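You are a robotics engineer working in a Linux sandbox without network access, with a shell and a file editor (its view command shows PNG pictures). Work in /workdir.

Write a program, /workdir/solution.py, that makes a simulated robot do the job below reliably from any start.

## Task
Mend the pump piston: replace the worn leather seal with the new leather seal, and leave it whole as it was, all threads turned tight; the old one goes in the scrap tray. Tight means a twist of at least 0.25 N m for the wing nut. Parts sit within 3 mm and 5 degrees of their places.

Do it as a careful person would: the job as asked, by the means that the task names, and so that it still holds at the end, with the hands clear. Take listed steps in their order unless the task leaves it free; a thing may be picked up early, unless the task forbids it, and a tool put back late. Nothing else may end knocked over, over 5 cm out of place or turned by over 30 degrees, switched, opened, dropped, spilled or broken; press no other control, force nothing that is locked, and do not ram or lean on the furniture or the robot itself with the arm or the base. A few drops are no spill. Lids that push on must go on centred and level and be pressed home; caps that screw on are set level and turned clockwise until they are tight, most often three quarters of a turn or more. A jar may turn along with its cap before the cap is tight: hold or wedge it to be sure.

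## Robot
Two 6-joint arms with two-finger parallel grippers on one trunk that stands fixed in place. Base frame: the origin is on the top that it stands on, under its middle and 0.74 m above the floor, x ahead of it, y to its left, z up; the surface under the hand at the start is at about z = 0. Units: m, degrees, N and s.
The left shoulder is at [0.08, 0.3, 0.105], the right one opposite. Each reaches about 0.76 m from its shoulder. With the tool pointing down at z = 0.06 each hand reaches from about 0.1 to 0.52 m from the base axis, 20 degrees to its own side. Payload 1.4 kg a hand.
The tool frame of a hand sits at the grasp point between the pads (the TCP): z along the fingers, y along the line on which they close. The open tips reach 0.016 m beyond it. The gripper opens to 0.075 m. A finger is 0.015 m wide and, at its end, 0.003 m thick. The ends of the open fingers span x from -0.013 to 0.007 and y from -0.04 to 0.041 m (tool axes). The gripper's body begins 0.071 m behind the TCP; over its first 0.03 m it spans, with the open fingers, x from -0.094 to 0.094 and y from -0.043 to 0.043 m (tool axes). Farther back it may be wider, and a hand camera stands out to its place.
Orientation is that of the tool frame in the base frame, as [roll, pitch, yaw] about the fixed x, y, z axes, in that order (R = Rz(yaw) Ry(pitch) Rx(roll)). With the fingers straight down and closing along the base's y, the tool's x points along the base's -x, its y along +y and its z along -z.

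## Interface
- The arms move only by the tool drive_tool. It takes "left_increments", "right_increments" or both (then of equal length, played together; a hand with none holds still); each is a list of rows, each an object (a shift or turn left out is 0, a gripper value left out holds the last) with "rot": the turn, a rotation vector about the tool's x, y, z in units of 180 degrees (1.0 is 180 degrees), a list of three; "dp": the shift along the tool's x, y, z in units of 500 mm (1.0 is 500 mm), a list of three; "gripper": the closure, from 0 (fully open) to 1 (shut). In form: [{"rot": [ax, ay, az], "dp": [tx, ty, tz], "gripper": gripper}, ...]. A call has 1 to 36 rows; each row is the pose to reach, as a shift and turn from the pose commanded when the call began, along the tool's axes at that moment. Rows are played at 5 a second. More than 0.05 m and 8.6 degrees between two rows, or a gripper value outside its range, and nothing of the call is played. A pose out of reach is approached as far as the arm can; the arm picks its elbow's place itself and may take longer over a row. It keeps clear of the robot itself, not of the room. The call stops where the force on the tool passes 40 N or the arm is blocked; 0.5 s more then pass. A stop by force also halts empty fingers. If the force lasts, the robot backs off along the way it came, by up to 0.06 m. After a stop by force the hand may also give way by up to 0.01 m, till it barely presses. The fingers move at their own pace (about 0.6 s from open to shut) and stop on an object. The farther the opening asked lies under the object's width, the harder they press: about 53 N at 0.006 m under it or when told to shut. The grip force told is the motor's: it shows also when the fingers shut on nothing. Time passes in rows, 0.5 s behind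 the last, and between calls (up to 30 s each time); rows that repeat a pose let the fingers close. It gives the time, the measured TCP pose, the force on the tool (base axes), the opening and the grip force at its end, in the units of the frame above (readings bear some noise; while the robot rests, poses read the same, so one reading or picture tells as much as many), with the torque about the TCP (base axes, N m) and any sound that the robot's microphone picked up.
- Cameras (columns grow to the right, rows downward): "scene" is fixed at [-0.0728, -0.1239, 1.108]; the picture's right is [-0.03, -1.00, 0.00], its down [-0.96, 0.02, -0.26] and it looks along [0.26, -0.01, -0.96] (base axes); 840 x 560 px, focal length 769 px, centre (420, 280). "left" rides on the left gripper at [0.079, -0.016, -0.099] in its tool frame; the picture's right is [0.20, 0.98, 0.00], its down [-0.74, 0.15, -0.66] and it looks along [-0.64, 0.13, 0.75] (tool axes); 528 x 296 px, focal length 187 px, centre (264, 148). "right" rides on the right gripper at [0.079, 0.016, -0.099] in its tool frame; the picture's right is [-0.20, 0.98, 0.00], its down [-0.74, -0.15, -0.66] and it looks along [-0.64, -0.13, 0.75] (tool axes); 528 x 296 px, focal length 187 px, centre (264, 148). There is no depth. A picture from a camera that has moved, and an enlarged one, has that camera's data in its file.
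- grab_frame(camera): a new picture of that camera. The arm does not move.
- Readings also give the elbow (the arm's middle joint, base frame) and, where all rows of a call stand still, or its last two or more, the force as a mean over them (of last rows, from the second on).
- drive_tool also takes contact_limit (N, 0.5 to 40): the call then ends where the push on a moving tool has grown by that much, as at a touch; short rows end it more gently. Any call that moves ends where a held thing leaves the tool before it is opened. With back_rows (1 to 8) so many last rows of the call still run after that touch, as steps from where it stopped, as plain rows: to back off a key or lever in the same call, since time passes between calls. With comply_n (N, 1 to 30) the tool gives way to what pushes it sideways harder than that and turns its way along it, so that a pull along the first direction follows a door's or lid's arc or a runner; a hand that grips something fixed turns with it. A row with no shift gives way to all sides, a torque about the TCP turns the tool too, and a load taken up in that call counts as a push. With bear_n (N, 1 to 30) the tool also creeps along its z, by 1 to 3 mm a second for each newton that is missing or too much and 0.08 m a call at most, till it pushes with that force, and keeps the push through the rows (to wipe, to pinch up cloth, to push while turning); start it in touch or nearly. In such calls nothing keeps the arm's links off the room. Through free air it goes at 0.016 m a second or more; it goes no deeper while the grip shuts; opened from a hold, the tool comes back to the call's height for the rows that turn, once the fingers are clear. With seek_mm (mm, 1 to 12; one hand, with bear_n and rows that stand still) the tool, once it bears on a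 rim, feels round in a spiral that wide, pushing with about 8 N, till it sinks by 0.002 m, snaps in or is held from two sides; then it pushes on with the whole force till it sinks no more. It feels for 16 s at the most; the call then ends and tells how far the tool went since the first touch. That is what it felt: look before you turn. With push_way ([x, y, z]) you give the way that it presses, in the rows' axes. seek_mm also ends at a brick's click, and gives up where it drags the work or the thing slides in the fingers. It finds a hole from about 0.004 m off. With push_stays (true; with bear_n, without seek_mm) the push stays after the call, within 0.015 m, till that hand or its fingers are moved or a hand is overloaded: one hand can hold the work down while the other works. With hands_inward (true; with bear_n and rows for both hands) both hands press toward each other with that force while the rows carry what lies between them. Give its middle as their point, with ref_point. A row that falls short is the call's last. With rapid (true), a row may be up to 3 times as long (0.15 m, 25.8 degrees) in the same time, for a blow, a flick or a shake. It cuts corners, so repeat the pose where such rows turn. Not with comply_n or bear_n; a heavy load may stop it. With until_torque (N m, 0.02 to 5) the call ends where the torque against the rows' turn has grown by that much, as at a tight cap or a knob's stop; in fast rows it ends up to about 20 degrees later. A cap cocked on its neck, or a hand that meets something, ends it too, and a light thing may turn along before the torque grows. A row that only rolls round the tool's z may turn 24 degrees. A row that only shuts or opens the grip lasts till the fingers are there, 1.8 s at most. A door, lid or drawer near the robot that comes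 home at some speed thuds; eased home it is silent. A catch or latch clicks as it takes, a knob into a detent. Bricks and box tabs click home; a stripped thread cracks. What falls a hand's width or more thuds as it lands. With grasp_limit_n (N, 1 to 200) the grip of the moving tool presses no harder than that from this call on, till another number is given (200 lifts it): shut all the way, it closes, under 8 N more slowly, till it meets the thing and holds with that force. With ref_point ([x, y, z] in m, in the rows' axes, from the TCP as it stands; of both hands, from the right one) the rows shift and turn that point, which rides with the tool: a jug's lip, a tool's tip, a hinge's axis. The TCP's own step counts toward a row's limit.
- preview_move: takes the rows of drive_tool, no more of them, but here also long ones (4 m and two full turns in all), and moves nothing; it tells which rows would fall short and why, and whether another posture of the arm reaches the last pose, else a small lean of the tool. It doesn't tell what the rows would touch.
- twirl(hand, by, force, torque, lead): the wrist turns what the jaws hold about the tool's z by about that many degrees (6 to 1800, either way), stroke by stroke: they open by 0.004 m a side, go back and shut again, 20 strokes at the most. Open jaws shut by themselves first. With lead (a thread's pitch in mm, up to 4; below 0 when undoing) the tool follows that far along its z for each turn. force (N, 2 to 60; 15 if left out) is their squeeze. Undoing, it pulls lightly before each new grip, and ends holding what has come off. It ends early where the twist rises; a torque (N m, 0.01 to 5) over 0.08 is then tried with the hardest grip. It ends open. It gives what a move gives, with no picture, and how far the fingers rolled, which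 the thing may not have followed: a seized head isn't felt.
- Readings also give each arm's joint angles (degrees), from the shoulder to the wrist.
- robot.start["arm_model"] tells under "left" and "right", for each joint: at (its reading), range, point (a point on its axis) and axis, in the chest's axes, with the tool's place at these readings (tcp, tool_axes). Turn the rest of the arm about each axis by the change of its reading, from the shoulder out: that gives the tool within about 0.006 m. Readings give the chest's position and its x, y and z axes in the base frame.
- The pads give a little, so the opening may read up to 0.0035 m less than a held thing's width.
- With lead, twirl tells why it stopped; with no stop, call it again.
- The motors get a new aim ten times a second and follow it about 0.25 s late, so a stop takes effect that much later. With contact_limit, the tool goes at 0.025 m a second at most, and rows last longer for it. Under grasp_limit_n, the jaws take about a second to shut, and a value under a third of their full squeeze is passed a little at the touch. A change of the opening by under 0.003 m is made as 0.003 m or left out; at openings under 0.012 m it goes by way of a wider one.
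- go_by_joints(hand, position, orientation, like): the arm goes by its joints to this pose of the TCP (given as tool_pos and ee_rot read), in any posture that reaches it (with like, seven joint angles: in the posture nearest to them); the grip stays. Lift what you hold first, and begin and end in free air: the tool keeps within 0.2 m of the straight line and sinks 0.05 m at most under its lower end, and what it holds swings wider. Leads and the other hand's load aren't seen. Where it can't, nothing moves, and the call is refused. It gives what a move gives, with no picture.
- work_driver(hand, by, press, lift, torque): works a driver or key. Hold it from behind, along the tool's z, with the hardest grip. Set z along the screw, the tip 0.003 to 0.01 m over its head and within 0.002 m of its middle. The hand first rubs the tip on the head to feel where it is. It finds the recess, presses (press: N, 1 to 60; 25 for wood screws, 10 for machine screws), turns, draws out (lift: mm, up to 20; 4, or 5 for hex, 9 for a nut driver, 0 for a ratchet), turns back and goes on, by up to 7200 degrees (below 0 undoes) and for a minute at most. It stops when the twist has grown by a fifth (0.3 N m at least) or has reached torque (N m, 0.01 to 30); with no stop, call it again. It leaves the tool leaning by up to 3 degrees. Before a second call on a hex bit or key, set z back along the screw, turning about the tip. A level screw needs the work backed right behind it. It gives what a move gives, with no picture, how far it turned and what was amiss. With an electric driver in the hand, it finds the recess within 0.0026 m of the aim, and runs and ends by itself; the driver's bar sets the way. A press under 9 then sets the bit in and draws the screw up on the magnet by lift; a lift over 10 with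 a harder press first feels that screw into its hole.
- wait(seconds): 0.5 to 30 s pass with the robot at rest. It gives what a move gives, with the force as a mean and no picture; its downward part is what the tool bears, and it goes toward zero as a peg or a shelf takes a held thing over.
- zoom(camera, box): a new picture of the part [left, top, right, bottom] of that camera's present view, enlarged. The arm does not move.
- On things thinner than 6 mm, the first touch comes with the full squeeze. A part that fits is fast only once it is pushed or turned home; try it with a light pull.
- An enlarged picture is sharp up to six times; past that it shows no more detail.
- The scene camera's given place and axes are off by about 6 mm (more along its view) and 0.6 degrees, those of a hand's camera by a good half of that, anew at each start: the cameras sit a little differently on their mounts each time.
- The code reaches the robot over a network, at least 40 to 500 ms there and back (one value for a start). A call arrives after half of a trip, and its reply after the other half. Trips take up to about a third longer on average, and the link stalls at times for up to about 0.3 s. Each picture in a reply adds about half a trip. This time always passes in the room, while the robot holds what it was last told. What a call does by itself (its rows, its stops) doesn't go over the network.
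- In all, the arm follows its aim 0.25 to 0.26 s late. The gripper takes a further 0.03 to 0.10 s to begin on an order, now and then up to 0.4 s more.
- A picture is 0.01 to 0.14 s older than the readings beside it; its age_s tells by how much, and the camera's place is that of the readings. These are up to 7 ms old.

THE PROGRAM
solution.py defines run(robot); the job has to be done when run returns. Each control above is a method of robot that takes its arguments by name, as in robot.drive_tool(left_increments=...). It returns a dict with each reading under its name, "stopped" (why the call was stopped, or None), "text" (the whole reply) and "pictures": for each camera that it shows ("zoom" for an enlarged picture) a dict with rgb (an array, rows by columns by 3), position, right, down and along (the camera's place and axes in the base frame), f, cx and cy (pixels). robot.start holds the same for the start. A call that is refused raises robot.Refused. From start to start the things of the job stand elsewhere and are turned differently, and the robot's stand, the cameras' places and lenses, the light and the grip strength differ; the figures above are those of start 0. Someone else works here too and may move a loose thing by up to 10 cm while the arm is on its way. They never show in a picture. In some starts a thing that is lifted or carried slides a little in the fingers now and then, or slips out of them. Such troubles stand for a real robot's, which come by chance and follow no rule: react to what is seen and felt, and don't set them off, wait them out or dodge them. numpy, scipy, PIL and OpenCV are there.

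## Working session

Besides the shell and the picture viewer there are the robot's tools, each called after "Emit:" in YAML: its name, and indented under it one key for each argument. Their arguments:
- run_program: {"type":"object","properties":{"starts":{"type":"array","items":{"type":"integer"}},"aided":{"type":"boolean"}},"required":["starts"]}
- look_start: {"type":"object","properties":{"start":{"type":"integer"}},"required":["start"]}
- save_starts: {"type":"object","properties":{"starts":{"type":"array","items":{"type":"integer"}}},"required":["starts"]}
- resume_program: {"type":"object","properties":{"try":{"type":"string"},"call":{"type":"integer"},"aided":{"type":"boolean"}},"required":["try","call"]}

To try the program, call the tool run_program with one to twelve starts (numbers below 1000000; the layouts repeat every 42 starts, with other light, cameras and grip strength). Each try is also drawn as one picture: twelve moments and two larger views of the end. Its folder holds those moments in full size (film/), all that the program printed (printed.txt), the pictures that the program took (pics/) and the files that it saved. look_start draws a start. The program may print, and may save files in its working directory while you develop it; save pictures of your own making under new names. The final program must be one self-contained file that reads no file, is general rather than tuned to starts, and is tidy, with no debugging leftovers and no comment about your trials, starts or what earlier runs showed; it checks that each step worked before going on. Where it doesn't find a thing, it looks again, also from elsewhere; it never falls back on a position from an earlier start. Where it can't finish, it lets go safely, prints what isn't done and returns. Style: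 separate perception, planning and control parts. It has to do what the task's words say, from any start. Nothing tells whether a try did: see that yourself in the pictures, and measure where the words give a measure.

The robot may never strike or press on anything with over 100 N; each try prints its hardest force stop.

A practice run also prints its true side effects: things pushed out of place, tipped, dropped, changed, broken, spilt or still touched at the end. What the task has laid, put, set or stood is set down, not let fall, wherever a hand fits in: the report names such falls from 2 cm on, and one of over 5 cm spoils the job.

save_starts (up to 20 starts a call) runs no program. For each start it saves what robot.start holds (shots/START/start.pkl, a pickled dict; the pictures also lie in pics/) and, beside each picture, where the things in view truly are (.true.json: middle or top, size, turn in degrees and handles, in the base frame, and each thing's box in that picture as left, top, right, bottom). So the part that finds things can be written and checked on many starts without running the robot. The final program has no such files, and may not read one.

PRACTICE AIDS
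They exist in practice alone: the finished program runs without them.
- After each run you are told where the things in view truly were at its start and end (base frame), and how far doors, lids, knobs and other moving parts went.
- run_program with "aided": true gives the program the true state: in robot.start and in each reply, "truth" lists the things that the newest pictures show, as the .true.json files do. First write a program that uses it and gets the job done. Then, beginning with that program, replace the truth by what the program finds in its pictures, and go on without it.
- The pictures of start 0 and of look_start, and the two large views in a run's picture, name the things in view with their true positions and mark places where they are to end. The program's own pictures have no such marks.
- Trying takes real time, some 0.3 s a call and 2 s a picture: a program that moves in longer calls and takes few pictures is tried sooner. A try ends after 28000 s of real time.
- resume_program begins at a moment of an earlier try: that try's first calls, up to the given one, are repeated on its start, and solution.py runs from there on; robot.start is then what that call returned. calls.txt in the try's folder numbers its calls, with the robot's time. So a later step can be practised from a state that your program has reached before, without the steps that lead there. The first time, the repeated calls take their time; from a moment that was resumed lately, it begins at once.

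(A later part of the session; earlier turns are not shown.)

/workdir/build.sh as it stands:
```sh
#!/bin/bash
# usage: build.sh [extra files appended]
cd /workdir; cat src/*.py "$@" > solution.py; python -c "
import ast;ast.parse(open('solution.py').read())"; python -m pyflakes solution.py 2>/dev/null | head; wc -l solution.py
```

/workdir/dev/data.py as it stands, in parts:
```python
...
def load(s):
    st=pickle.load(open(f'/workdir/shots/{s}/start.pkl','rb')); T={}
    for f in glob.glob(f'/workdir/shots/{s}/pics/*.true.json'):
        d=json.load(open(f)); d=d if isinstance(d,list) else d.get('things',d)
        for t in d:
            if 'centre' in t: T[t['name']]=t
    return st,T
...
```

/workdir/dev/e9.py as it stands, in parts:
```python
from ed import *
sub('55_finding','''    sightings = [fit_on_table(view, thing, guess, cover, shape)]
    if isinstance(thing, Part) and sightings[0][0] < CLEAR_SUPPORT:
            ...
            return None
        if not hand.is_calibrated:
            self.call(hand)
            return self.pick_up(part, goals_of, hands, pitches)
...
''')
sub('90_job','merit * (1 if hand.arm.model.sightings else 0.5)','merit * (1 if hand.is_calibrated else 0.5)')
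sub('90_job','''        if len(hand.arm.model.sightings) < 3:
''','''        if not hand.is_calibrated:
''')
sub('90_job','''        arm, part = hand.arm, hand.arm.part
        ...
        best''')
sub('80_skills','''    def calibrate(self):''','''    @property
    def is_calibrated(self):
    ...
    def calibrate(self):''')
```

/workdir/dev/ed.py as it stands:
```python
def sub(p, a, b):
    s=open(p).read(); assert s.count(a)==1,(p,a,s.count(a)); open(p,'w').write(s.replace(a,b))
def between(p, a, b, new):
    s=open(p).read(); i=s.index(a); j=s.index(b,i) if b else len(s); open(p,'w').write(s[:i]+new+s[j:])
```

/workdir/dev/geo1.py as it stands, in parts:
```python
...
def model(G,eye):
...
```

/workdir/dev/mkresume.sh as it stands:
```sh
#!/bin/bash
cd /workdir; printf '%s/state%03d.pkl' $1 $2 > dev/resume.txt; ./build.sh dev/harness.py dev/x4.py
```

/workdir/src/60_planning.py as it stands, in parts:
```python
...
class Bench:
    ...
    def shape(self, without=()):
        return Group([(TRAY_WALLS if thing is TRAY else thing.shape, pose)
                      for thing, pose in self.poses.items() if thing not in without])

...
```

```bash
cd /workdir; python - <<'E'
s=open('dev/e9.py').read()
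i=s.index("sub('80_skills','''    def calibrate(self):'''")
s=s[:i]
s=s.replace("from ed import *\n","import ed\ndef sub(p,a,b): ed.sub(f'/workdir/src/{p}.py',a,b)\n")
s=s.replace("        if not hand.is_calibrated:\n            self.call","        if hand.arm.model.is_rough:\n            self.call")
s=s.replace("'merit * (1 if hand.is_calibrated else 0.5)'","'merit * (0.5 if hand.arm.model.is_rough else 1)'")
s=s.replace("'''        if not hand.is_calibrated:\n'''","'''        if hand.arm.model.is_rough:\n'''")
s+='''
sub('20_kinematics',"""        self.sightings = []
""","""        self.sightings = []

    @property
    def is_rough(self):
        return len(self.sightings) < 3
""")
sub('60_planning','if len(arm.model.sightings) < 3 else','if arm.model.is_rough else')
sub('80_skills','rough = len(arm.model.sightings) < 3','rough = arm.model.is_rough')
sub('80_skills','        if len(arm.model.sightings) < 3:','        if arm.model.is_rough:')
'''
open('dev/e9.py','w').write(s)
E
cp -r src dev/src_040; cd dev && python e9.py && cd .. && awk 'length>110{print FILENAME":"FNR}' src/*.py; grep -n "is_rough\|is_calibrated" src/*.py; cat dev/x4.py; dev/mkresume.sh 040_start53 140; grep -n "#22[0-9]" runs/040_start57/log.txt | cut -c1-150 | head -30; ls runs/040_start57/state*
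```

```text
src/20_kinematics.py:88:    def is_rough(self):
src/60_planning.py:274:    wanted = 25 * MM if arm.model.is_rough else 14 * MM
src/80_skills.py:123:            rough = arm.model.is_rough
src/80_skills.py:132:        if arm.model.is_rough:
src/90_job.py:127:        if hand.arm.model.is_rough:
src/90_job.py:169:                    options.append((merit * (0.5 if hand.arm.model.is_rough else 1), hand, grip))
src/90_job.py:173:        if hand.arm.model.is_rough:


def experiment(job, robot):
    for h in job.hands:
        h.arm.readings = robot.start; h.arm.command = None
    pass
    job.moves.clear()
    log('WORK', job.work())
2478 solution.py
385:454.6 #220   match stack pic 220 sup 0.69 seen 0.91 at [315.   74.2   0.4] d [ 0.7 -0.5  0.4 -0.1  0.2  0.6]
386:454.6 #220   match follower pic 220 sup 0.34 seen 1.00 at [318.2  72.2 112.7] d [ 3.3 -2.6  0.6 -0.6 -0.1  0. ]
387:458.5 #221   glide l n8 err [ 0.7  0.8 -0.7] q [ 0.2 -0.2  0.4 -0.4  0.9  0.8] at [288.  96. 142.] F[-1.  1. -2.] Tz 0.03 gap 74.6/0
388:458.5 #222   see_on_table follower
389:458.5 #223     match follower pic 223 sup 0.07 seen 0.71 at [279.3  71.5   1. ] d [-26.   -5.3   1.   -0.1   0.   -0. ]
390:458.5 #223     match follower pic 223 sup 0.15 seen 0.50 at [289.2  71.7   5.8] d [-15.3  -4.7   1.2   2.4  -0.1  -2.3]
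391:458.5 #223     match follower pic 223 sup 0.17 seen 0.60 at [283.9  72.8   8.3] d [-19.7  -4.   -2.4  -0.9  -8.2   2.6]
392:458.5 #223     match follower pic 223 sup 0.00 seen 0.00 at [327.   78.6  16. ] d [23.5  0.1  0.   0.   0.   0. ]
393:458.5 #223     match follower pic 223 sup 0.00 seen 0.00 at [329.   80.7  20.3] d [21.7  1.5  0.   0.   0.   0. ]
394:458.5 #223     match follower pic 223 sup 0.17 seen 0.42 at [314.1  89.5  23. ] d [ 5.5 13.3 -0.2  0.2 -0.2  2.7]
395:458.5 #223     match follower pic 223 sup 0.00 seen 0.00 at [326.1  65.   24.5] d [ 17.5 -13.    0.    0.    0.    0. ]
396:458.5 #223     match follower pic 223 sup 0.28 seen 0.94 at [287.2  73.8  40.5] d [-21.5  -3.3  15.3   0.1  -3.2   3.4]
397:458.5 #223     match follower pic 223 sup 0.22 seen 0.73 at [285.4  73.7  26.9] d [-21.2  -5.9   2.7   1.2  -1.    2.6]
398:458.5 #223     match follower pic 223 sup 0.00 seen 0.00 at [327.5  76.9  26.8] d [20.4  1.7  0.   0.   0.   0. ]
399:458.5 #223     match follower pic 223 sup 0.00 seen 0.00 at [321.5  65.6  28.5] d [ 17.2 -12.7   0.    0.    0.    0. ]
400:458.5 #223     match follower pic 223 sup 0.00 seen 0.00 at [322.   64.9  28.2] d [ 17.4 -12.5   0.    0.    0.    0. ]
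401:458.5 #223     match follower@180 pic 223 sup 0.00 seen 0.00 at [322.8  63.8   0. ] d [ 17.5 -13.1   0.    0.    0.    0. ]
402:458.5 #225     match follower pic 225 sup 0.21 seen 0.92 at [267.3  -5.3  -1.9] d [-3.  -2.2 -1.9 -0.1 -0.2  0. ]
403:458.5 #225     match follower pic 225 sup 0.74 seen 1.00 at [264.9   4.6   7.2] d [-6.   7.1  2.6  7.5  2.7 -4.9]
404:458.5 #225     match follower pic 225 sup 0.34 seen 0.95 at [264.8   3.1   9.1] d [-6.3  7.8 -1.5 -0.5 -0.8  5.1]
405:458.5 #225     match follower pic 225 sup 0.23 seen 0.98 at [264.    6.   14.7] d [-7.5 11.3 -1.4 -2.6 -3.8  4.8]
406:458.5 #225     match follower pic 225 sup 0.20 seen 0.99 at [262.   10.8  17.7] d [-9.1 16.8 -2.6  5.1  6.6 -0.9]
407:458.5 #225     match follower pic 225 sup 0.23 seen 0.99 at [260.    8.2  23.6] d [-11.2  14.6   0.4   5.    1.4  -1.7]
408:458.5 #225     match follower pic 225 sup 0.43 seen 0.96 at [261.6  11.8  20.2] d [-8.7 11.5 -4.3 10.  -6.6  5.3]
409:458.5 #225     match follower pic 225 sup 0.31 seen 0.95 at [259.2  16.7  26.8] d [-10.2  16.6   1.7  -1.5  -4.5  -6.4]
410:458.5 #225     match follower pic 225 sup 0.33 seen 0.98 at [260.4  10.6  20.2] d [-8.4 11.1 -3.9 11.7  4.3  6.9]
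411:458.5 #225     match follower pic 225 sup 0.42 seen 0.98 at [262.2  12.9  24.8] d [-8.8 13.7 -2.   6.6 -6.8  2.5]
412:458.5 #225     match follower pic 225 sup 0.30 seen 1.00 at [259.2  14.1  26.5] d [-10.3  15.7  -2.   -3.2  -0.6  -5.3]
413:458.5 #225     match follower pic 225 sup 0.33 seen 1.00 at [259.9   8.7  28. ] d [-9.5 12.1 -0.2 -3.3  7.5 -2.1]
414:458.5 #225     match follower@180 pic 225 sup 0.33 seen 1.00 at [261.9   5.7  -2.2] d [-8.3  8.8 -2.2 -0.2  0.1 -0. ]
runs/040_start57/state000.pkl
runs/040_start57/state015.pkl
runs/040_start57/state116.pkl
runs/040_start57/state129.pkl
runs/040_start57/state142.pkl
runs/040_start57/state177.pkl
runs/040_start57/state206.pkl
runs/040_start57/state218.pkl
runs/040_start57/state225.pkl
runs/040_start57/state242.pkl
runs/040_start57/state259.pkl
runs/040_start57/state275.pkl
runs/040_start57/state291.pkl
runs/040_start57/state306.pkl
runs/040_start57/state307.pkl
runs/040_start57/state308.pkl
runs/040_start57/state309.pkl
runs/040_start57/state310.pkl
runs/040_start57/state311.pkl
runs/040_start57/state312.pkl
runs/040_start57/state313.pkl
runs/040_start57/state314.pkl
runs/040_start57/state315.pkl
runs/040_start57/state316.pkl
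runs/040_start57/state317.pkl
runs/040_start57/state318.pkl
```

Emit:
resume_program:
  try: "040_start53"
  call: 140

```text
start 53: the program ran to its end; ended at 741 s after 239 calls; force stops 0; side effects: none; picture: runs/041_start53/film.png
truly, at the start (base frame, m): piston body middle [0.31, 0.07, 0.059], turned -90.0 degrees; new leather seal middle [0.246, 0.214, 0.009], turned 119.0 degrees; follower middle [0.31, 0.07, 0.089], turned -90.0 degrees; spacer middle [0.31, 0.07, 0.108], turned -90.0 degrees; wing nut middle [0.31, 0.07, 0.126], turned -90.0 degrees; worn leather seal middle [0.31, 0.07, 0.081], turned -90.0 degrees; scrap tray top [0.34, -0.2, 0.004], turned -90.0 degrees; scrap tray middle [0.34, -0.2, 0.015], turned -90.0 degrees; pump barrel middle [0.64, -0.43, 0.108], turned -90.0 degrees; leaflet middle [0.623, 0.095, 0.133], turned -86.0 degrees; tallow tin middle [0.68, 0.49, 0.023], turned -80.0 degrees; bench oiler middle [0.67, 0.61, 0.086], turned -60.0 degrees
truly, at the end (base frame, m): piston body middle [0.31, 0.07, 0.059], turned -90.0 degrees; new leather seal middle [0.31, 0.07, 0.08], turned 71.0 degrees; follower middle [0.31, 0.07, 0.089], turned -90.0 degrees; spacer middle [0.31, 0.07, 0.108], turned -90.0 degrees; wing nut middle [0.31, 0.07, 0.126], turned -123.0 degrees; worn leather seal middle [0.333, -0.201, 0.013], turned -142.0 degrees; scrap tray top [0.34, -0.2, 0.004], turned -90.0 degrees; scrap tray middle [0.34, -0.2, 0.015], turned -90.0 degrees
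```

```bash
cd /workdir; cat runs/041_start53/printed.txt; grep -n "take \|SETBACK\|WORK\|twists" runs/041_start53/log.txt | cut -c1-200; dev/mkresume.sh 040_start57 225
```

```text
21:314.0 #155       take worn seal w60 h0 p22
59:352.9 #174     take new seal w60 h0 p8
113:403.9 #210     take follower w24 h0 p15
161:445.4 #238     take spacer w34 h0 p8
216:486.2 #267   take wing nut w49 h0 p10
374:726.7 #370       twists 23:0.33 21:0.35 19:0.42 .. 16:0.49 14:0.50 12:0.57 10:0.65
394:737.8 #379 WORK True
2478 solution.py
```

Emit:
resume_program:
  try: "040_start57"
  call: 225

```text
start 57: the program ran to its end; ended at 895 s after 214 calls; force stops 0; side effects: none; picture: runs/042_start57/film.png
truly, at the start (base frame, m): piston body middle [0.31, 0.07, 0.059], turned -90.0 degrees; new leather seal middle [0.209, 0.163, 0.009], turned -3.0 degrees; follower middle [0.31, 0.07, 0.089], turned -90.0 degrees; spacer middle [0.31, 0.07, 0.108], turned -90.0 degrees; wing nut middle [0.31, 0.07, 0.126], turned -90.0 degrees; worn leather seal middle [0.31, 0.07, 0.081], turned -90.0 degrees; scrap tray top [0.34, -0.2, 0.004], turned -90.0 degrees; scrap tray middle [0.34, -0.2, 0.015], turned -90.0 degrees; pump barrel middle [0.64, -0.43, 0.108], turned -90.0 degrees; leaflet middle [0.57, 0.055, 0.133], turned -84.0 degrees; tallow tin middle [0.68, 0.49, 0.023], turned -80.0 degrees; bench oiler middle [0.67, 0.61, 0.086], turned -60.0 degrees
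truly, at the end (base frame, m): piston body middle [0.31, 0.07, 0.059], turned -90.0 degrees; new leather seal middle [0.31, 0.069, 0.08], turned 4.0 degrees; follower middle [0.31, 0.07, 0.089], turned -57.0 degrees; spacer middle [0.31, 0.07, 0.108], turned -90.0 degrees; wing nut middle [0.31, 0.07, 0.126], turned -120.0 degrees; worn leather seal middle [0.334, -0.201, 0.013], turned -141.0 degrees; scrap tray top [0.34, -0.2, 0.004], turned -90.0 degrees; scrap tray middle [0.34, -0.2, 0.015], turned -90.0 degrees
```

```bash
cd /workdir; cat runs/042_start57/printed.txt; grep -n "take \|SETBACK\|WORK\|twists\|stand_up" runs/042_start57/log.txt | cut -c1-200; ./build.sh; python -m pyflakes solution.py 2>&1 | head; tail -12 solution.py
```

```text
1:462.3 #225 stand_up follower@20/0
4:470.8 #227   take follower@20/0 w24 h180 p35
50:512.7 #245     take follower w24 h0 p15
110:565.9 #278     take spacer w34 h0 p15
164:610.4 #307   take wing nut w49 h0 p10
325:878.5 #430       twists 37:0.19 35:0.15 33:0.21 .. 31:0.19 28:0.21 26:0.26 24:0.36 22:0.34 19:0.37 17:0.48 15:0.53 13:0.58 11:0.62
345:890.2 #439 WORK True
2355 solution.py
python3.13: No module named pyflakes
            left.append("the wing nut has not been turned tight")
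        print("Not done: " + "; ".join(left or ["the last look at the work"]) + ".")


def run(robot):
    job = Job(robot)
    if job.work():
        print("Done: the new seal is fitted, the wing nut is tight and the worn seal lies in the tray.")
    else:
        job.give_up()
    for hand in job.hands:
        job.attempt(hand.stow)
```

Emit:
run_program:
  starts: [40,41,63,64,65,66,67,68,69,71,72,73]

```text
start 40: the program ran to its end; ended at 841 s after 513 calls; force stops 0; side effects: none; picture: runs/043_start40/film.png
truly, at the start (base frame, m): piston body middle [0.31, 0.07, 0.059], turned -90.0 degrees; new leather seal middle [0.322, 0.201, 0.009], turned 38.0 degrees; follower middle [0.31, 0.07, 0.089], turned -90.0 degrees; spacer middle [0.31, 0.07, 0.108], turned -90.0 degrees; wing nut middle [0.31, 0.07, 0.126], turned -90.0 degrees; worn leather seal middle [0.31, 0.07, 0.081], turned -90.0 degrees; scrap tray top [0.34, -0.2, 0.004], turned -90.0 degrees; scrap tray middle [0.34, -0.2, 0.015], turned -90.0 degrees; pump barrel middle [0.64, -0.43, 0.108], turned -90.0 degrees; tallow tin middle [0.68, 0.49, 0.023], turned -80.0 degrees; leaflet middle [0.647, 0.0, 0.133], turned -87.0 degrees; bench oiler middle [0.67, 0.61, 0.086], turned -60.0 degrees
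truly, at the end (base frame, m): piston body middle [0.31, 0.07, 0.059], turned -90.0 degrees; new leather seal middle [0.31, 0.07, 0.08], turned 16.0 degrees; follower middle [0.31, 0.07, 0.089], turned -89.0 degrees; spacer middle [0.31, 0.071, 0.108], turned -89.0 degrees; wing nut middle [0.31, 0.07, 0.126], turned -122.0 degrees; worn leather seal middle [0.336, -0.199, 0.013], turned -141.0 degrees; scrap tray top [0.34, -0.2, 0.004], turned -90.0 degrees; scrap tray middle [0.34, -0.2, 0.015], turned -90.0 degrees
Done: the new seal is fitted, the wing nut is tight and the worn seal lies in the tray.

start 41: the simulator could not run this start; take another

start 63: the program ran to its end; ended at 609 s after 344 calls; force stops 0; side effects: none; picture: runs/043_start63/film.png
truly, at the start (base frame, m): piston body middle [0.31, 0.17, 0.059], turned -90.0 degrees; new leather seal middle [0.413, 0.133, 0.009], turned 151.0 degrees; follower middle [0.31, 0.17, 0.089], turned -90.0 degrees; spacer middle [0.31, 0.17, 0.108], turned -90.0 degrees; wing nut middle [0.31, 0.17, 0.126], turned -90.0 degrees; worn leather seal middle [0.31, 0.17, 0.081], turned -90.0 degrees; scrap tray top [0.34, -0.1, 0.004], turned -90.0 degrees; scrap tray middle [0.34, -0.1, 0.015], turned -90.0 degrees; pump barrel middle [0.64, -0.33, 0.108], turned -90.0 degrees; leaflet middle [0.619, 0.037, 0.133], turned -87.0 degrees; tallow tin middle [0.68, 0.59, 0.023], turned -80.0 degrees
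truly, at the end (base frame, m): piston body middle [0.31, 0.17, 0.059], turned -90.0 degrees; new leather seal middle [0.31, 0.17, 0.08], turned 122.0 degrees; follower middle [0.31, 0.17, 0.089], turned -91.0 degrees; spacer middle [0.31, 0.17, 0.108], turned -89.0 degrees; wing nut middle [0.31, 0.17, 0.126], turned -105.0 degrees; worn leather seal middle [0.338, -0.099, 0.013], turned -88.0 degrees; scrap tray top [0.34, -0.1, 0.004], turned -90.0 degrees
Setback: the fingers missed the new seal
Done: the new seal is fitted, the wing nut is tight and the worn seal lies in the tray.

start 64: the program ran to its end; ended at 632 s after 323 calls; force stops 0; side effects: none; picture: runs/043_start64/film.png
truly, at the start (base frame, m): piston body middle [0.21, -0.18, 0.059], turned -90.0 degrees; new leather seal middle [0.26, 0.076, 0.009], turned -69.0 degrees; follower middle [0.21, -0.18, 0.089], turned -90.0 degrees; spacer middle [0.21, -0.18, 0.108], turned -90.0 degrees; wing nut middle [0.21, -0.18, 0.126], turned -90.0 degrees; worn leather seal middle [0.21, -0.18, 0.081], turned -90.0 degrees; scrap tray top [0.24, -0.45, 0.004], turned -90.0 degrees; leaflet middle [0.528, -0.277, 0.133], turned -89.0 degrees; bench oiler middle [0.57, 0.36, 0.086], turned -60.0 degrees; tallow tin middle [0.58, 0.24, 0.023], turned -80.0 degrees; scrap tray middle [0.24, -0.45, 0.015], turned -90.0 degrees; pump barrel middle [0.54, -0.68, 0.108], turned -90.0 degrees
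truly, at the end (base frame, m): piston body middle [0.21, -0.18, 0.059], turned -90.0 degrees; new leather seal middle [0.21, -0.18, 0.08], turned -63.0 degrees; follower middle [0.21, -0.18, 0.089], turned -92.0 degrees; spacer middle [0.21, -0.18, 0.108], turned -91.0 degrees; wing nut middle [0.21, -0.18, 0.126], turned -34.0 degrees; worn leather seal middle [0.24, -0.45, 0.013], turned -133.0 degrees; scrap tray middle [0.24, -0.45, 0.015], turned -90.0 degrees
Done: the new seal is fitted, the wing nut is tight and the worn seal lies in the tray.

start 65: the program ran to its end; ended at 876 s after 458 calls; force stops 0; side effects: none; picture: runs/043_start65/film.png
truly, at the start (base frame, m): piston body middle [0.31, 0.07, 0.059], turned -90.0 degrees; new leather seal middle [0.379, 0.173, 0.009], turned -11.0 degrees; follower middle [0.31, 0.07, 0.089], turned -90.0 degrees; spacer middle [0.31, 0.07, 0.108], turned -90.0 degrees; wing nut middle [0.31, 0.07, 0.126], turned -90.0 degrees; worn leather seal middle [0.31, 0.07, 0.081], turned -90.0 degrees; scrap tray top [0.34, -0.2, 0.004], turned -90.0 degrees; scrap tray middle [0.34, -0.2, 0.015], turned -90.0 degrees; leaflet middle [0.562, 0.124, 0.133], turned -92.0 degrees; pump barrel middle [0.64, -0.43, 0.108], turned -90.0 degrees; tallow tin middle [0.68, 0.49, 0.023], turned -80.0 degrees; bench oiler middle [0.67, 0.61, 0.086], turned -60.0 degrees
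truly, at the end (base frame, m): piston body middle [0.31, 0.07, 0.059], turned -90.0 degrees; new leather seal middle [0.31, 0.07, 0.08], turned -77.0 degrees; follower middle [0.31, 0.07, 0.089], turned -89.0 degrees; spacer middle [0.31, 0.07, 0.108], turned -88.0 degrees; wing nut middle [0.31, 0.07, 0.126], turned -118.0 degrees; worn leather seal middle [0.333, -0.204, 0.013], turned -156.0 degrees; scrap tray top [0.34, -0.2, 0.004], turned -90.0 degrees; scrap tray middle [0.34, -0.2, 0.015], turned -90.0 degrees
Done: the new seal is fitted, the wing nut is tight and the worn seal lies in the tray.

start 66: the program ran to its end; ended at 708 s after 382 calls; force stops 0; side effects: none; picture: runs/043_start66/film.png
truly, at the start (base frame, m): piston body middle [0.31, 0.07, 0.059], turned -90.0 degrees; new leather seal middle [0.383, 0.254, 0.009], turned 3.0 degrees; follower middle [0.31, 0.07, 0.089], turned -90.0 degrees; spacer middle [0.31, 0.07, 0.108], turned -90.0 degrees; wing nut middle [0.31, 0.07, 0.126], turned -90.0 degrees; worn leather seal middle [0.31, 0.07, 0.081], turned -90.0 degrees; scrap tray top [0.34, -0.2, 0.004], turned -90.0 degrees; scrap tray middle [0.34, -0.2, 0.015], turned -90.0 degrees; leaflet middle [0.623, 0.144, 0.133], turned -81.0 degrees; pump barrel middle [0.64, -0.43, 0.108], turned -90.0 degrees; tallow tin middle [0.68, 0.49, 0.023], turned -80.0 degrees; bench oiler middle [0.67, 0.61, 0.086], turned -60.0 degrees
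truly, at the end (base frame, m): piston body middle [0.31, 0.07, 0.059], turned -90.0 degrees; new leather seal middle [0.31, 0.07, 0.08], turned -31.0 degrees; follower middle [0.31, 0.07, 0.089], turned -90.0 degrees; spacer middle [0.31, 0.07, 0.108], turned -88.0 degrees; wing nut middle [0.31, 0.07, 0.126], turned -122.0 degrees; worn leather seal middle [0.332, -0.201, 0.013], turned -126.0 degrees; scrap tray top [0.34, -0.2, 0.004], turned -90.0 degrees; scrap tray middle [0.34, -0.2, 0.015], turned -90.0 degrees
Setback: the wing nut is not as it was
Done: the new seal is fitted, the wing nut is tight and the worn seal lies in the tray.

start 67: the program ran to its end; ended at 796 s after 397 calls; force stops 0; side effects: none; picture: runs/043_start67/film.png
truly, at the start (base frame, m): piston body middle [0.31, 0.07, 0.059], turned -90.0 degrees; new leather seal middle [0.408, 0.169, 0.009], turned 175.0 degrees; follower middle [0.31, 0.07, 0.089], turned -90.0 degrees; spacer middle [0.31, 0.07, 0.108], turned -90.0 degrees; wing nut middle [0.31, 0.07, 0.126], turned -90.0 degrees; worn leather seal middle [0.31, 0.07, 0.081], turned -90.0 degrees; scrap tray top [0.34, -0.2, 0.004], turned -90.0 degrees; scrap tray middle [0.34, -0.2, 0.015], turned -90.0 degrees; leaflet middle [0.585, 0.09, 0.133], turned -88.0 degrees; pump barrel middle [0.64, -0.43, 0.108], turned -90.0 degrees; bench oiler middle [0.67, 0.61, 0.086], turned -60.0 degrees
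truly, at the end (base frame, m): piston body middle [0.31, 0.07, 0.059], turned -90.0 degrees; new leather seal middle [0.309, 0.07, 0.08], turned 154.0 degrees; follower middle [0.31, 0.07, 0.089], turned -134.0 degrees; spacer middle [0.31, 0.07, 0.108], turned -86.0 degrees; wing nut middle [0.31, 0.07, 0.126], turned -120.0 degrees; worn leather seal middle [0.334, -0.201, 0.013], turned -142.0 degrees; scrap tray top [0.34, -0.2, 0.004], turned -90.0 degrees; scrap tray middle [0.34, -0.2, 0.015], turned -90.0 degrees
Setback: the left arm stopped: stopped in row 3 (left hand): the held thing left the tool; the commanded pose is now the measured one
Done: the new seal is fitted, the wing nut is tight and the worn seal lies in the tray.

start 68: the program ran to its end; ended at 767 s after 512 calls; force stops 0; side effects: none; picture: runs/043_start68/film.png
truly, at the start (base frame, m): piston body middle [0.21, -0.23, 0.059], turned -90.0 degrees; new leather seal middle [0.157, -0.043, 0.009], turned 71.0 degrees; follower middle [0.21, -0.23, 0.089], turned -90.0 degrees; spacer middle [0.21, -0.23, 0.108], turned -90.0 degrees; wing nut middle [0.21, -0.23, 0.126], turned -90.0 degrees; worn leather seal middle [0.21, -0.23, 0.081], turned -90.0 degrees; scrap tray top [0.24, -0.5, 0.004], turned -90.0 degrees; leaflet middle [0.503, -0.349, 0.133], turned -85.0 degrees; bench oiler middle [0.57, 0.31, 0.086], turned -60.0 degrees; tallow tin middle [0.58, 0.19, 0.023], turned -80.0 degrees; scrap tray middle [0.24, -0.5, 0.015], turned -90.0 degrees
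truly, at the end (base frame, m): piston body middle [0.21, -0.23, 0.059], turned -90.0 degrees; new leather seal middle [0.21, -0.23, 0.08], turned 28.0 degrees; follower middle [0.21, -0.23, 0.089], turned -89.0 degrees; spacer middle [0.21, -0.23, 0.108], turned -76.0 degrees; wing nut middle [0.21, -0.23, 0.126], turned -55.0 degrees; worn leather seal middle [0.241, -0.499, 0.013], turned -116.0 degrees; scrap tray top [0.24, -0.5, 0.004], turned -90.0 degrees; scrap tray middle [0.24, -0.5, 0.015], turned -90.0 degrees
Done: the new seal is fitted, the wing nut is tight and the worn seal lies in the tray.

start 69: the program ran to its end; ended at 918 s after 554 calls; force stops 0; side effects: none; picture: runs/043_start69/film.png
truly, at the start (base frame, m): piston body middle [0.31, 0.07, 0.059], turned -90.0 degrees; new leather seal middle [0.382, 0.263, 0.009], turned 174.0 degrees; follower middle [0.31, 0.07, 0.089], turned -90.0 degrees; spacer middle [0.31, 0.07, 0.108], turned -90.0 degrees; wing nut middle [0.31, 0.07, 0.126], turned -90.0 degrees; worn leather seal middle [0.31, 0.07, 0.081], turned -90.0 degrees; scrap tray top [0.34, -0.2, 0.004], turned -90.0 degrees; scrap tray middle [0.34, -0.2, 0.015], turned -90.0 degrees; pump barrel middle [0.64, -0.43, 0.108], turned -90.0 degrees; leaflet middle [0.581, -0.051, 0.133], turned -89.0 degrees; tallow tin middle [0.68, 0.49, 0.023], turned -80.0 degrees; bench oiler middle [0.67, 0.61, 0.086], turned -60.0 degrees
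truly, at the end (base frame, m): piston body middle [0.31, 0.07, 0.059], turned -90.0 degrees; new leather seal middle [0.31, 0.07, 0.08], turned 136.0 degrees; follower middle [0.31, 0.07, 0.089], turned -90.0 degrees; spacer middle [0.31, 0.07, 0.108], turned -88.0 degrees; wing nut middle [0.31, 0.07, 0.126], turned -127.0 degrees; worn leather seal middle [0.335, -0.203, 0.013], turned -153.0 degrees; scrap tray top [0.34, -0.2, 0.004], turned -90.0 degrees; scrap tray middle [0.34, -0.2, 0.015], turned -90.0 degrees
Done: the new seal is fitted, the wing nut is tight and the worn seal lies in the tray.

start 71: the program ran to its end; ended at 658 s after 416 calls; force stops 0; side effects: none; picture: runs/043_start71/film.png
truly, at the start (base frame, m): piston body middle [0.31, 0.17, 0.059], turned -90.0 degrees; new leather seal middle [0.413, 0.155, 0.009], turned -34.0 degrees; follower middle [0.31, 0.17, 0.089], turned -90.0 degrees; spacer middle [0.31, 0.17, 0.108], turned -90.0 degrees; wing nut middle [0.31, 0.17, 0.126], turned -90.0 degrees; worn leather seal middle [0.31, 0.17, 0.081], turned -90.0 degrees; scrap tray middle [0.34, -0.1, 0.015], turned -90.0 degrees; leaflet middle [0.626, 0.198, 0.133], turned -95.0 degrees; pump barrel middle [0.64, -0.33, 0.108], turned -90.0 degrees; tallow tin middle [0.68, 0.59, 0.023], turned -80.0 degrees
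truly, at the end (base frame, m): piston body middle [0.31, 0.17, 0.059], turned -90.0 degrees; new leather seal middle [0.31, 0.17, 0.08], turned -100.0 degrees; follower middle [0.31, 0.17, 0.089], turned -110.0 degrees; spacer middle [0.31, 0.171, 0.108], turned -92.0 degrees; wing nut middle [0.31, 0.17, 0.126], turned -102.0 degrees; worn leather seal middle [0.338, -0.095, 0.013], turned -92.0 degrees; scrap tray top [0.34, -0.1, 0.004], turned -90.0 degrees
Done: the new seal is fitted, the wing nut is tight and the worn seal lies in the tray.

start 72: the program ran to its end; ended at 983 s after 665 calls; force stops 0; side effects: none; picture: runs/043_start72/film.png
truly, at the start (base frame, m): piston body middle [0.31, -0.03, 0.059], turned -90.0 degrees; new leather seal middle [0.3, 0.283, 0.009], turned 108.0 degrees; follower middle [0.31, -0.03, 0.089], turned -90.0 degrees; spacer middle [0.31, -0.03, 0.108], turned -90.0 degrees; wing nut middle [0.31, -0.03, 0.126], turned -90.0 degrees; worn leather seal middle [0.31, -0.03, 0.081], turned -90.0 degrees; scrap tray top [0.34, -0.3, 0.004], turned -90.0 degrees; scrap tray middle [0.34, -0.3, 0.015], turned -90.0 degrees; tallow tin middle [0.68, 0.39, 0.023], turned -80.0 degrees; pump barrel middle [0.64, -0.53, 0.108], turned -90.0 degrees; leaflet middle [0.602, 0.001, 0.133], turned -90.0 degrees; bench oiler middle [0.67, 0.51, 0.086], turned -60.0 degrees
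truly, at the end (base frame, m): piston body middle [0.31, -0.03, 0.059], turned -90.0 degrees; new leather seal middle [0.31, -0.03, 0.08], turned 86.0 degrees; follower middle [0.31, -0.03, 0.089], turned -74.0 degrees; spacer middle [0.31, -0.03, 0.108], turned -134.0 degrees; wing nut middle [0.31, -0.03, 0.126], turned -28.0 degrees; worn leather seal middle [0.34, -0.296, 0.013], turned -138.0 degrees; scrap tray top [0.34, -0.3, 0.004], turned -90.0 degrees; scrap tray middle [0.34, -0.3, 0.015], turned -90.0 degrees
Done: the new seal is fitted, the wing nut is tight and the worn seal lies in the tray.

start 73: the program ran to its end; ended at 817 s after 544 calls; force stops 0; side effects: none; picture: runs/043_start73/film.png
truly, at the start (base frame, m): piston body middle [0.26, -0.18, 0.059], turned -90.0 degrees; new leather seal middle [0.322, -0.057, 0.009], turned -137.0 degrees; follower middle [0.26, -0.18, 0.089], turned -90.0 degrees; spacer middle [0.26, -0.18, 0.108], turned -90.0 degrees; wing nut middle [0.26, -0.18, 0.126], turned -90.0 degrees; worn leather seal middle [0.26, -0.18, 0.081], turned -90.0 degrees; scrap tray top [0.29, -0.45, 0.004], turned -90.0 degrees; leaflet middle [0.537, -0.142, 0.133], turned -96.0 degrees; scrap tray middle [0.29, -0.45, 0.015], turned -90.0 degrees; bench oiler middle [0.62, 0.36, 0.086], turned -60.0 degrees; tallow tin middle [0.63, 0.24, 0.023], turned -80.0 degrees; pump barrel middle [0.59, -0.68, 0.108], turned -90.0 degrees
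truly, at the end (base frame, m): piston body middle [0.26, -0.18, 0.059], turned -90.0 degrees; new leather seal middle [0.26, -0.18, 0.08], turned -134.0 degrees; follower middle [0.26, -0.18, 0.089], turned -88.0 degrees; spacer middle [0.26, -0.18, 0.108], turned -91.0 degrees; wing nut middle [0.26, -0.18, 0.126], turned -46.0 degrees; worn leather seal middle [0.289, -0.451, 0.013], turned -122.0 degrees; scrap tray top [0.29, -0.45, 0.004], turned -90.0 degrees; scrap tray middle [0.29, -0.45, 0.015], turned -90.0 degrees
Done: the new seal is fitted, the wing nut is tight and the worn seal lies in the tray.
```

View /workdir/runs/043_start67/film.png

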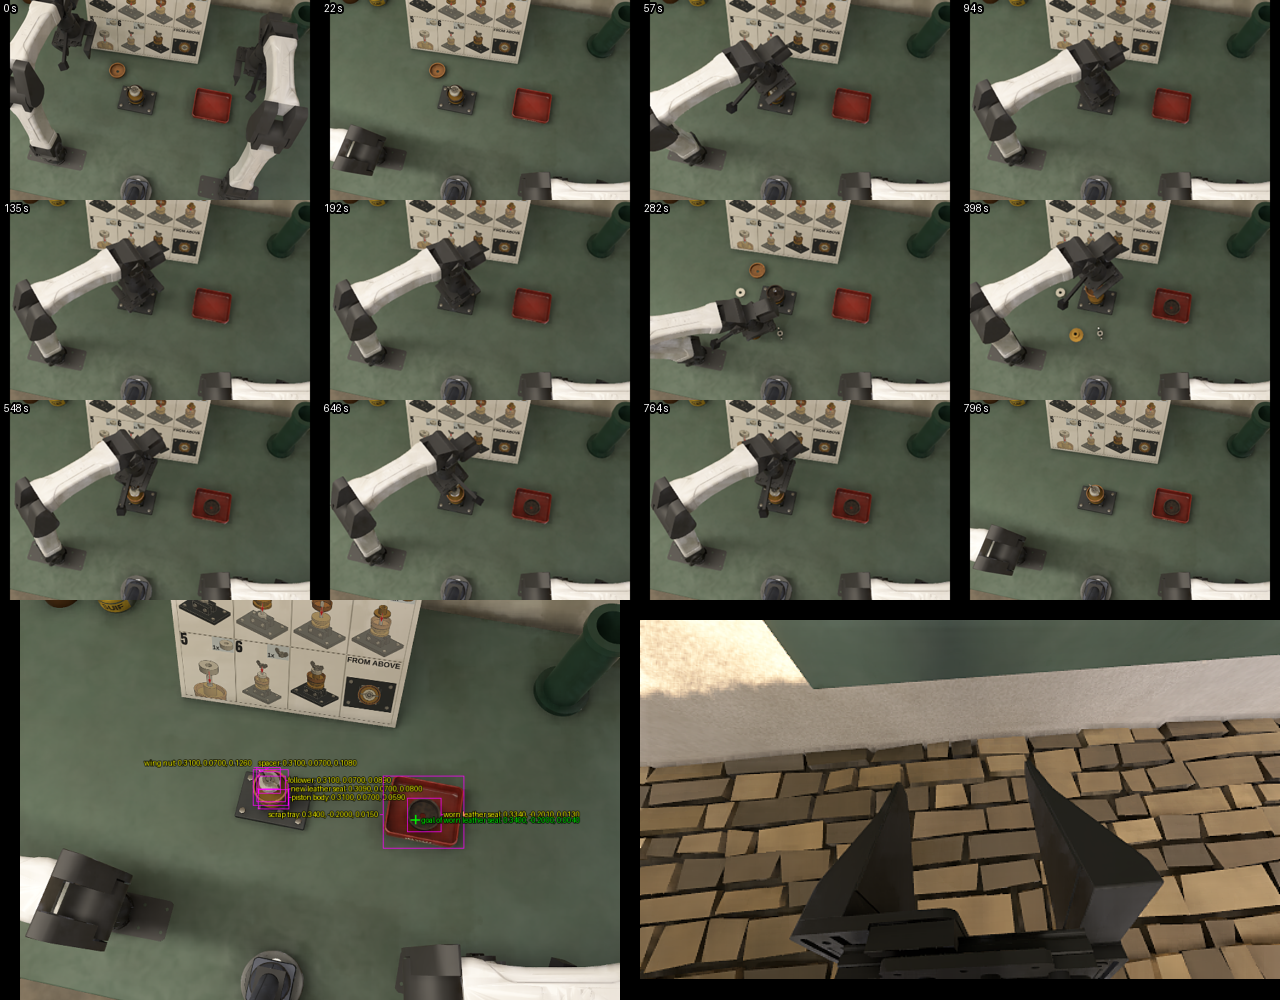

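```bash
cd /workdir; cp solution.py dev/solution_043.py; ls runs/043_start67 runs/043_start67/pics | head -30; grep -n -i "left the tool\|thud\|sound" runs/043_start*/calls.txt | head; head -5 runs/043_start67/calls.txt | cut -c1-200
```

```text
runs/043_start67:
calls.txt
film
film.png
pics
printed.txt
solution.py

runs/043_start67/pics:
000_left.json
000_left.png
000_right.json
000_right.png
000_scene.json
000_scene.png
001_scene.json
001_scene.png
002_zoom.json
002_zoom.png
003_scene.json
003_scene.png
004_zoom.json
004_zoom.png
005_scene.json
005_scene.png
006_zoom.json
006_zoom.png
013_scene.json
013_scene.png
014_scene.json
1 0.3 s grab_frame
2 1.6 s zoom
3 2.8 s grab_frame
4 3.8 s zoom
5 4.5 s grab_frame
```

```bash
cd /workdir; grep -n "go_by_joints\|stop" runs/043_start67/calls.txt | head -20; echo; grep -n "go_by_joints\|stop" runs/043_start63/calls.txt | head -20; echo; grep -n "go_by_joints\|stop" runs/043_start66/calls.txt | head -20; ls runs/043_start67/pics/*.png | sed 's/.*\///' | tr '\n' ' '; echo; ls runs/043_start63/pics/*.png | sed 's/.*\///' | tr '\n' ' '; echo; ls runs/043_start66/pics/*.png | sed 's/.*\///' | tr '\n' ' '; cat mont.py
```

```text
7:7 7.5 s go_by_joints
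9:9 15.1 s go_by_joints
16:16 27.6 s go_by_joints
144:144 299.1 s go_by_joints
178:178 371.7 s go_by_joints
362:362 738.4 s go_by_joints
369:369 748.8 s go_by_joints
380:380 767.5 s go_by_joints

7:7 5.2 s go_by_joints
9:9 12.3 s go_by_joints
16:16 22.3 s go_by_joints
172:172 297.8 s go_by_joints
328:328 588.5 s go_by_joints

7:7 6.1 s go_by_joints
9:9 13.4 s go_by_joints
16:16 24.3 s go_by_joints
147:147 275.6 s go_by_joints
182:182 343.5 s go_by_joints
262:262 460.0 s go_by_joints
360:360 675.9 s go_by_joints
000_left.png 000_right.png 000_scene.png 001_scene.png 002_zoom.png 003_scene.png 004_zoom.png 005_scene.png 006_zoom.png 013_scene.png 014_scene.png 015_zoom.png 016_scene.png 017_zoom.png 021_left.png 023_left.png 026_left.png 029_zoom.png 031_zoom.png 034_zoom.png 037_zoom.png 040_zoom.png 047_zoom.png 056_zoom.png 065_zoom.png 071_zoom.png 079_zoom.png 087_zoom.png 093_zoom.png 099_zoom.png 105_zoom.png 113_zoom.png 119_zoom.png 126_zoom.png 133_zoom.png 136_zoom.png 140_zoom.png 143_zoom.png 148_zoom.png 151_zoom.png 155_zoom.png 158_zoom.png 165_zoom.png 168_zoom.png 172_zoom.png 177_right.png 179_right.png 181_right.png 184_zoom.png 186_zoom.png 188_zoom.png 190_zoom.png 200_zoom.png 202_right.png 203_zoom.png 206_zoom.png 210_zoom.png 215_zoom.png 224_zoom.png 226_zoom.png 236_zoom.png 245_zoom.png 248_zoom.png 252_zoom.png 254_zoom.png 262_zoom.png 264_zoom.png 273_zoom.png 275_zoom.png 280_zoom.png 282_zoom.png 288_zoom.png 290_zoom.png 301_zoom.png 304_zoom.png 306_zoom.png 310_zoom.png 312_zoom.png 319_zoom.png 321_zoom.png 331_zoom.png 334_zoom.png 336_zoom.png 342_zoom.png 344_zoom.png 350_zoom.png 355_zoom.png 361_zoom.png 366_zoom.png 371_zoom.png 376_zoom.png 382_zoom.png 387_zoom.png 392_zoom.png 399_zoom.png 406_zoom.png 421_zoom.png 423_zoom.png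 439_zoom.png 442_scene.png 443_zoom.png 444_scene.png 445_zoom.png 
000_left.png 000_right.png 000_scene.png 001_scene.png 002_zoom.png 003_scene.png 004_zoom.png 005_scene.png 006_zoom.png 013_scene.png 014_scene.png 015_zoom.png 016_scene.png 017_zoom.png 021_left.png 023_left.png 026_left.png 029_zoom.png 031_zoom.png 034_zoom.png 037_zoom.png 040_zoom.png 047_zoom.png 056_zoom.png 063_zoom.png 070_zoom.png 077_zoom.png 084_zoom.png 091_zoom.png 098_zoom.png 105_zoom.png 111_zoom.png 117_zoom.png 125_zoom.png 132_zoom.png 135_zoom.png 139_zoom.png 142_zoom.png 147_zoom.png 149_zoom.png 154_zoom.png 157_zoom.png 162_zoom.png 164_zoom.png 169_zoom.png 171_zoom.png 178_zoom.png 180_left.png 181_zoom.png 184_zoom.png 188_zoom.png 190_zoom.png 207_zoom.png 209_scene.png 210_zoom.png 211_left.png 212_zoom.png 214_zoom.png 220_zoom.png 223_zoom.png 227_zoom.png 229_zoom.png 233_zoom.png 235_zoom.png 242_zoom.png 244_zoom.png 252_zoom.png 255_zoom.png 259_zoom.png 261_zoom.png 267_zoom.png 270_zoom.png 274_zoom.png 276_zoom.png 280_zoom.png 282_zoom.png 289_zoom.png 291_zoom.png 295_zoom.png 297_zoom.png 304_zoom.png 306_zoom.png 311_zoom.png 317_zoom.png 322_zoom.png 327_zoom.png 333_zoom.png 338_zoom.png 344_zoom.png 349_zoom.png 356_zoom.png 362_zoom.png 369_zoom.png 383_zoom.png 386_scene.png 387_zoom.png 388_scene.png 389_zoom.png 
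000_left.png 000_right.png 000_scene.png 001_scene.png 002_zoom.png 003_scene.png 004_zoom.png 005_scene.png 006_zoom.png 013_scene.png 014_scene.png 015_zoom.png 016_scene.png 017_zoom.png 021_left.png 023_left.png 026_left.png 029_zoom.png 031_zoom.png 034_zoom.png 037_zoom.png 040_zoom.png 048_zoom.png 055_zoom.png 063_zoom.png 071_zoom.png 078_zoom.png 085_zoom.png 091_zoom.png 098_zoom.png 105_zoom.png 113_zoom.png 121_zoom.png 129_zoom.png 137_zoom.png 139_zoom.png 144_zoom.png 147_zoom.png 152_zoom.png 154_zoom.png 159_zoom.png 161_zoom.png 168_zoom.png 170_zoom.png 175_zoom.png 180_right.png 182_right.png 184_right.png 186_zoom.png 189_zoom.png 191_zoom.png 193_zoom.png 204_zoom.png 206_right.png 207_zoom.png 209_zoom.png 214_zoom.png 218_zoom.png 225_zoom.png 227_zoom.png 233_zoom.png 237_zoom.png 239_zoom.png 243_zoom.png 245_zoom.png 253_zoom.png 255_zoom.png 262_zoom.png 264_zoom.png 269_zoom.png 271_zoom.png 279_zoom.png 282_zoom.png 285_zoom.png 287_zoom.png 291_zoom.png 293_zoom.png 294_left.png 295_zoom.png 296_zoom.png 297_zoom.png 298_zoom.png 299_zoom.png 300_zoom.png 304_zoom.png 306_scene.png 307_zoom.png 308_left.png 309_zoom.png 310_zoom.png 311_zoom.png 312_zoom.png 314_zoom.png 320_zoom.png 322_zoom.png 328_zoom.png 330_zoom.png 336_zoom.png 338_zoom.png 344_zoom.png 349_zoom.png 356_zoom.png 361_zoom.png 367_zoom.png 373_zoom.png 378_zoom.png 384_zoom.png 390_zoom.png 397_zoom.png 403_zoom.png 423_zoom.png 426_scene.png 427_zoom.png 428_scene.png 429_zoom.png import pickle,sys,numpy as np,cv2
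ss=[int(x) for x in sys.argv[2:]]
ims=[]
for s in ss:
    d=pickle.load(open(f'shots/{s}/start.pkl','rb'))
    im=cv2.resize(d['pictures']['scene']['rgb'][...,::-1].copy(),(360,240),interpolation=cv2.INTER_AREA)
    cv2.putText(im,str(s),(5,25),0,0.9,(0,255,255),2); ims.append(im)
while len(ims)%5: ims.append(ims[0]*0)
cv2.imwrite(sys.argv[1],np.vstack([np.hstack(ims[i:i+5]) for i in range(0,len(ims),5)]))
```

```bash
cd /workdir; cat > dev/pm.py <<'E'
import sys,cv2,glob,numpy as np
ims=[]
for a in sys.argv[1:]:
    r,ns=a.split(':')
    for n in ns.split(','):
        f=glob.glob(f'/workdir/runs/{r}/pics/{int(n):03d}_*.png')[0]; im=cv2.imread(f)
        k=min(320/im.shape[1],240/im.shape[0]); im=cv2.resize(im,None,fx=k,fy=k,interpolation=cv2.INTER_AREA)
        im=np.pad(im,((0,240-im.shape[0]),(0,320-im.shape[1]),(0,0))); cv2.putText(im,r[-2:]+' '+n,(5,20),0,0.6,(0,255,255),2); ims.append(im)
while len(ims)%4: ims.append(ims[0]*0)
cv2.imwrite('/workdir/view/a.png',np.vstack([np.hstack(ims[i:i+4]) for i in range(0,len(ims),4)]))
E
python dev/pm.py 043_start67:151,155,158,165 043_start63:188,190,207,210 043_start66:291,293,294,295,304,306,308,312; sed -n '138,150p' runs/043_start67/calls.txt
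```

```text
138 282.0 s zoom
139 284.9 s drive_tool
140 286.2 s drive_tool
141 288.5 s drive_tool
142 288.9 s zoom
143 298.0 s drive_tool
144 299.1 s go_by_joints
145 305.5 s drive_tool
146 305.9 s grab_frame
147 309.3 s drive_tool
148 309.7 s grab_frame
149 313.1 s drive_tool
150 313.6 s grab_frame
```

View /workdir/view/a.png

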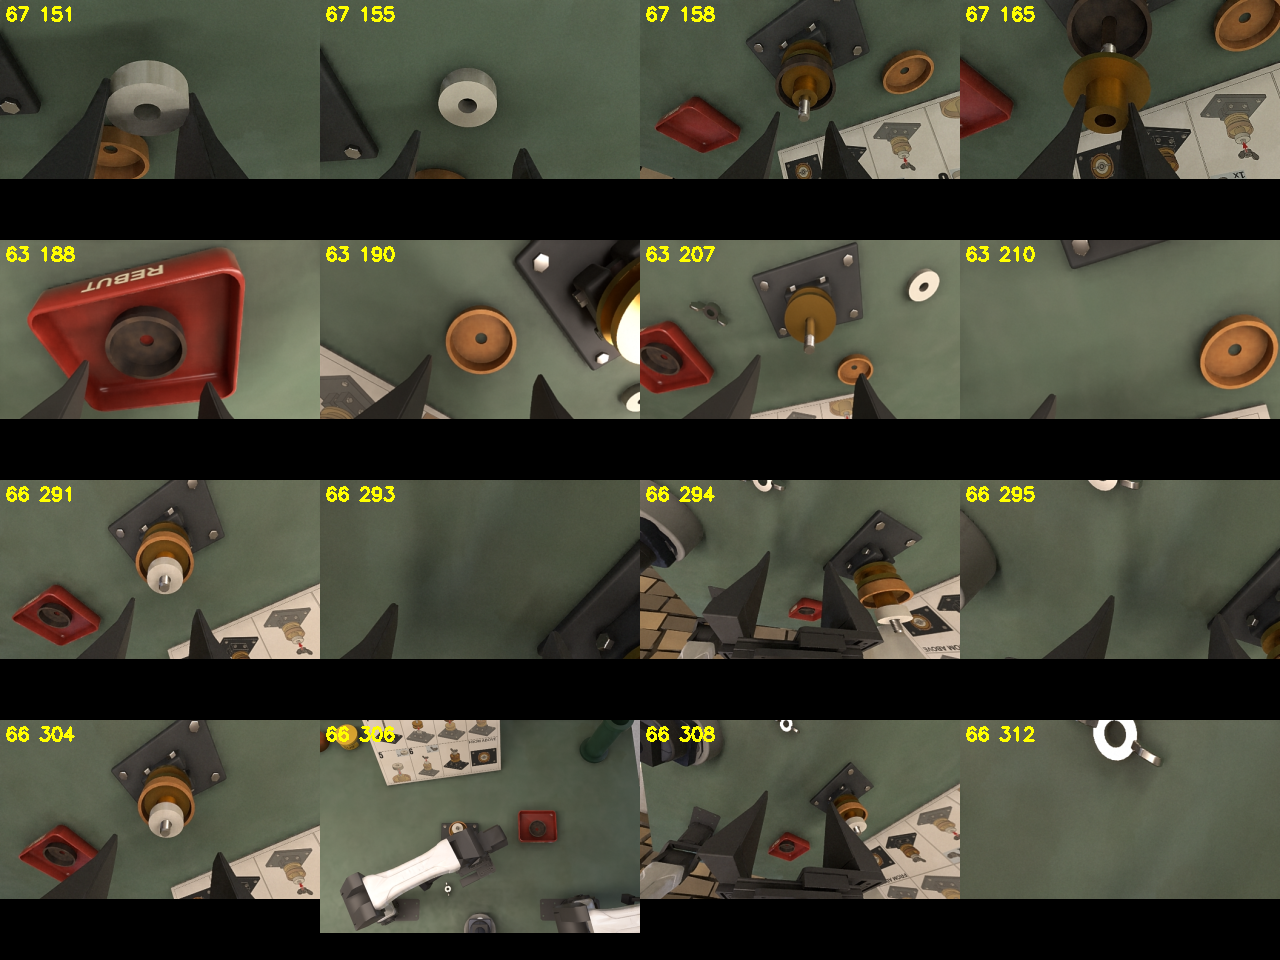

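```bash
cd /workdir; python dev/pm.py 043_start67:168,172,177,179,200,202,203,206,210,215,224,226,236,245,248,252; sed -n '134,146p;170,182p' runs/043_start67/calls.txt | tr '\n' ';'; for n in 168 172 177 200 202 224 226; do python - <<E
import json,glob
d=json.load(open(glob.glob('/workdir/runs/043_start67/pics/${n}_*.json')[0])); print($n,{k:v for k,v in d.items() if k in ('clock','time','age_s','position')})
E
done
```

```text
134 274.8 s drive_tool;135 277.3 s drive_tool;136 277.8 s zoom;137 281.6 s drive_tool;138 282.0 s zoom;139 284.9 s drive_tool;140 286.2 s drive_tool;141 288.5 s drive_tool;142 288.9 s zoom;143 298.0 s drive_tool;144 299.1 s go_by_joints;145 305.5 s drive_tool;146 305.9 s grab_frame;170 353.4 s zoom;171 356.7 s drive_tool;172 357.1 s zoom;173 360.4 s drive_tool;174 361.7 s drive_tool;175 364.0 s drive_tool;176 364.4 s zoom;177 370.5 s drive_tool;178 371.7 s go_by_joints;179 376.8 s drive_tool;180 377.3 s zoom;181 379.9 s drive_tool;182 381.2 s drive_tool;168 {'position': [0.1131, 0.1954, 0.1503], 'age_s': 0.026}
172 {'position': [0.1038, 0.2061, 0.1649], 'age_s': 0.029}
177 {'position': [0.203, -0.0704, 0.2648], 'age_s': 0.046}
200 {'position': [0.2325, -0.0003, 0.247], 'age_s': 0.039}
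202 {'position': [0.2657, -0.3627, 0.2355], 'age_s': 0.05}
224 {'position': [0.3103, 0.1921, 0.1388], 'age_s': 0.027}
226 {'position': [0.2313, 0.129, 0.2453], 'age_s': 0.03}
```

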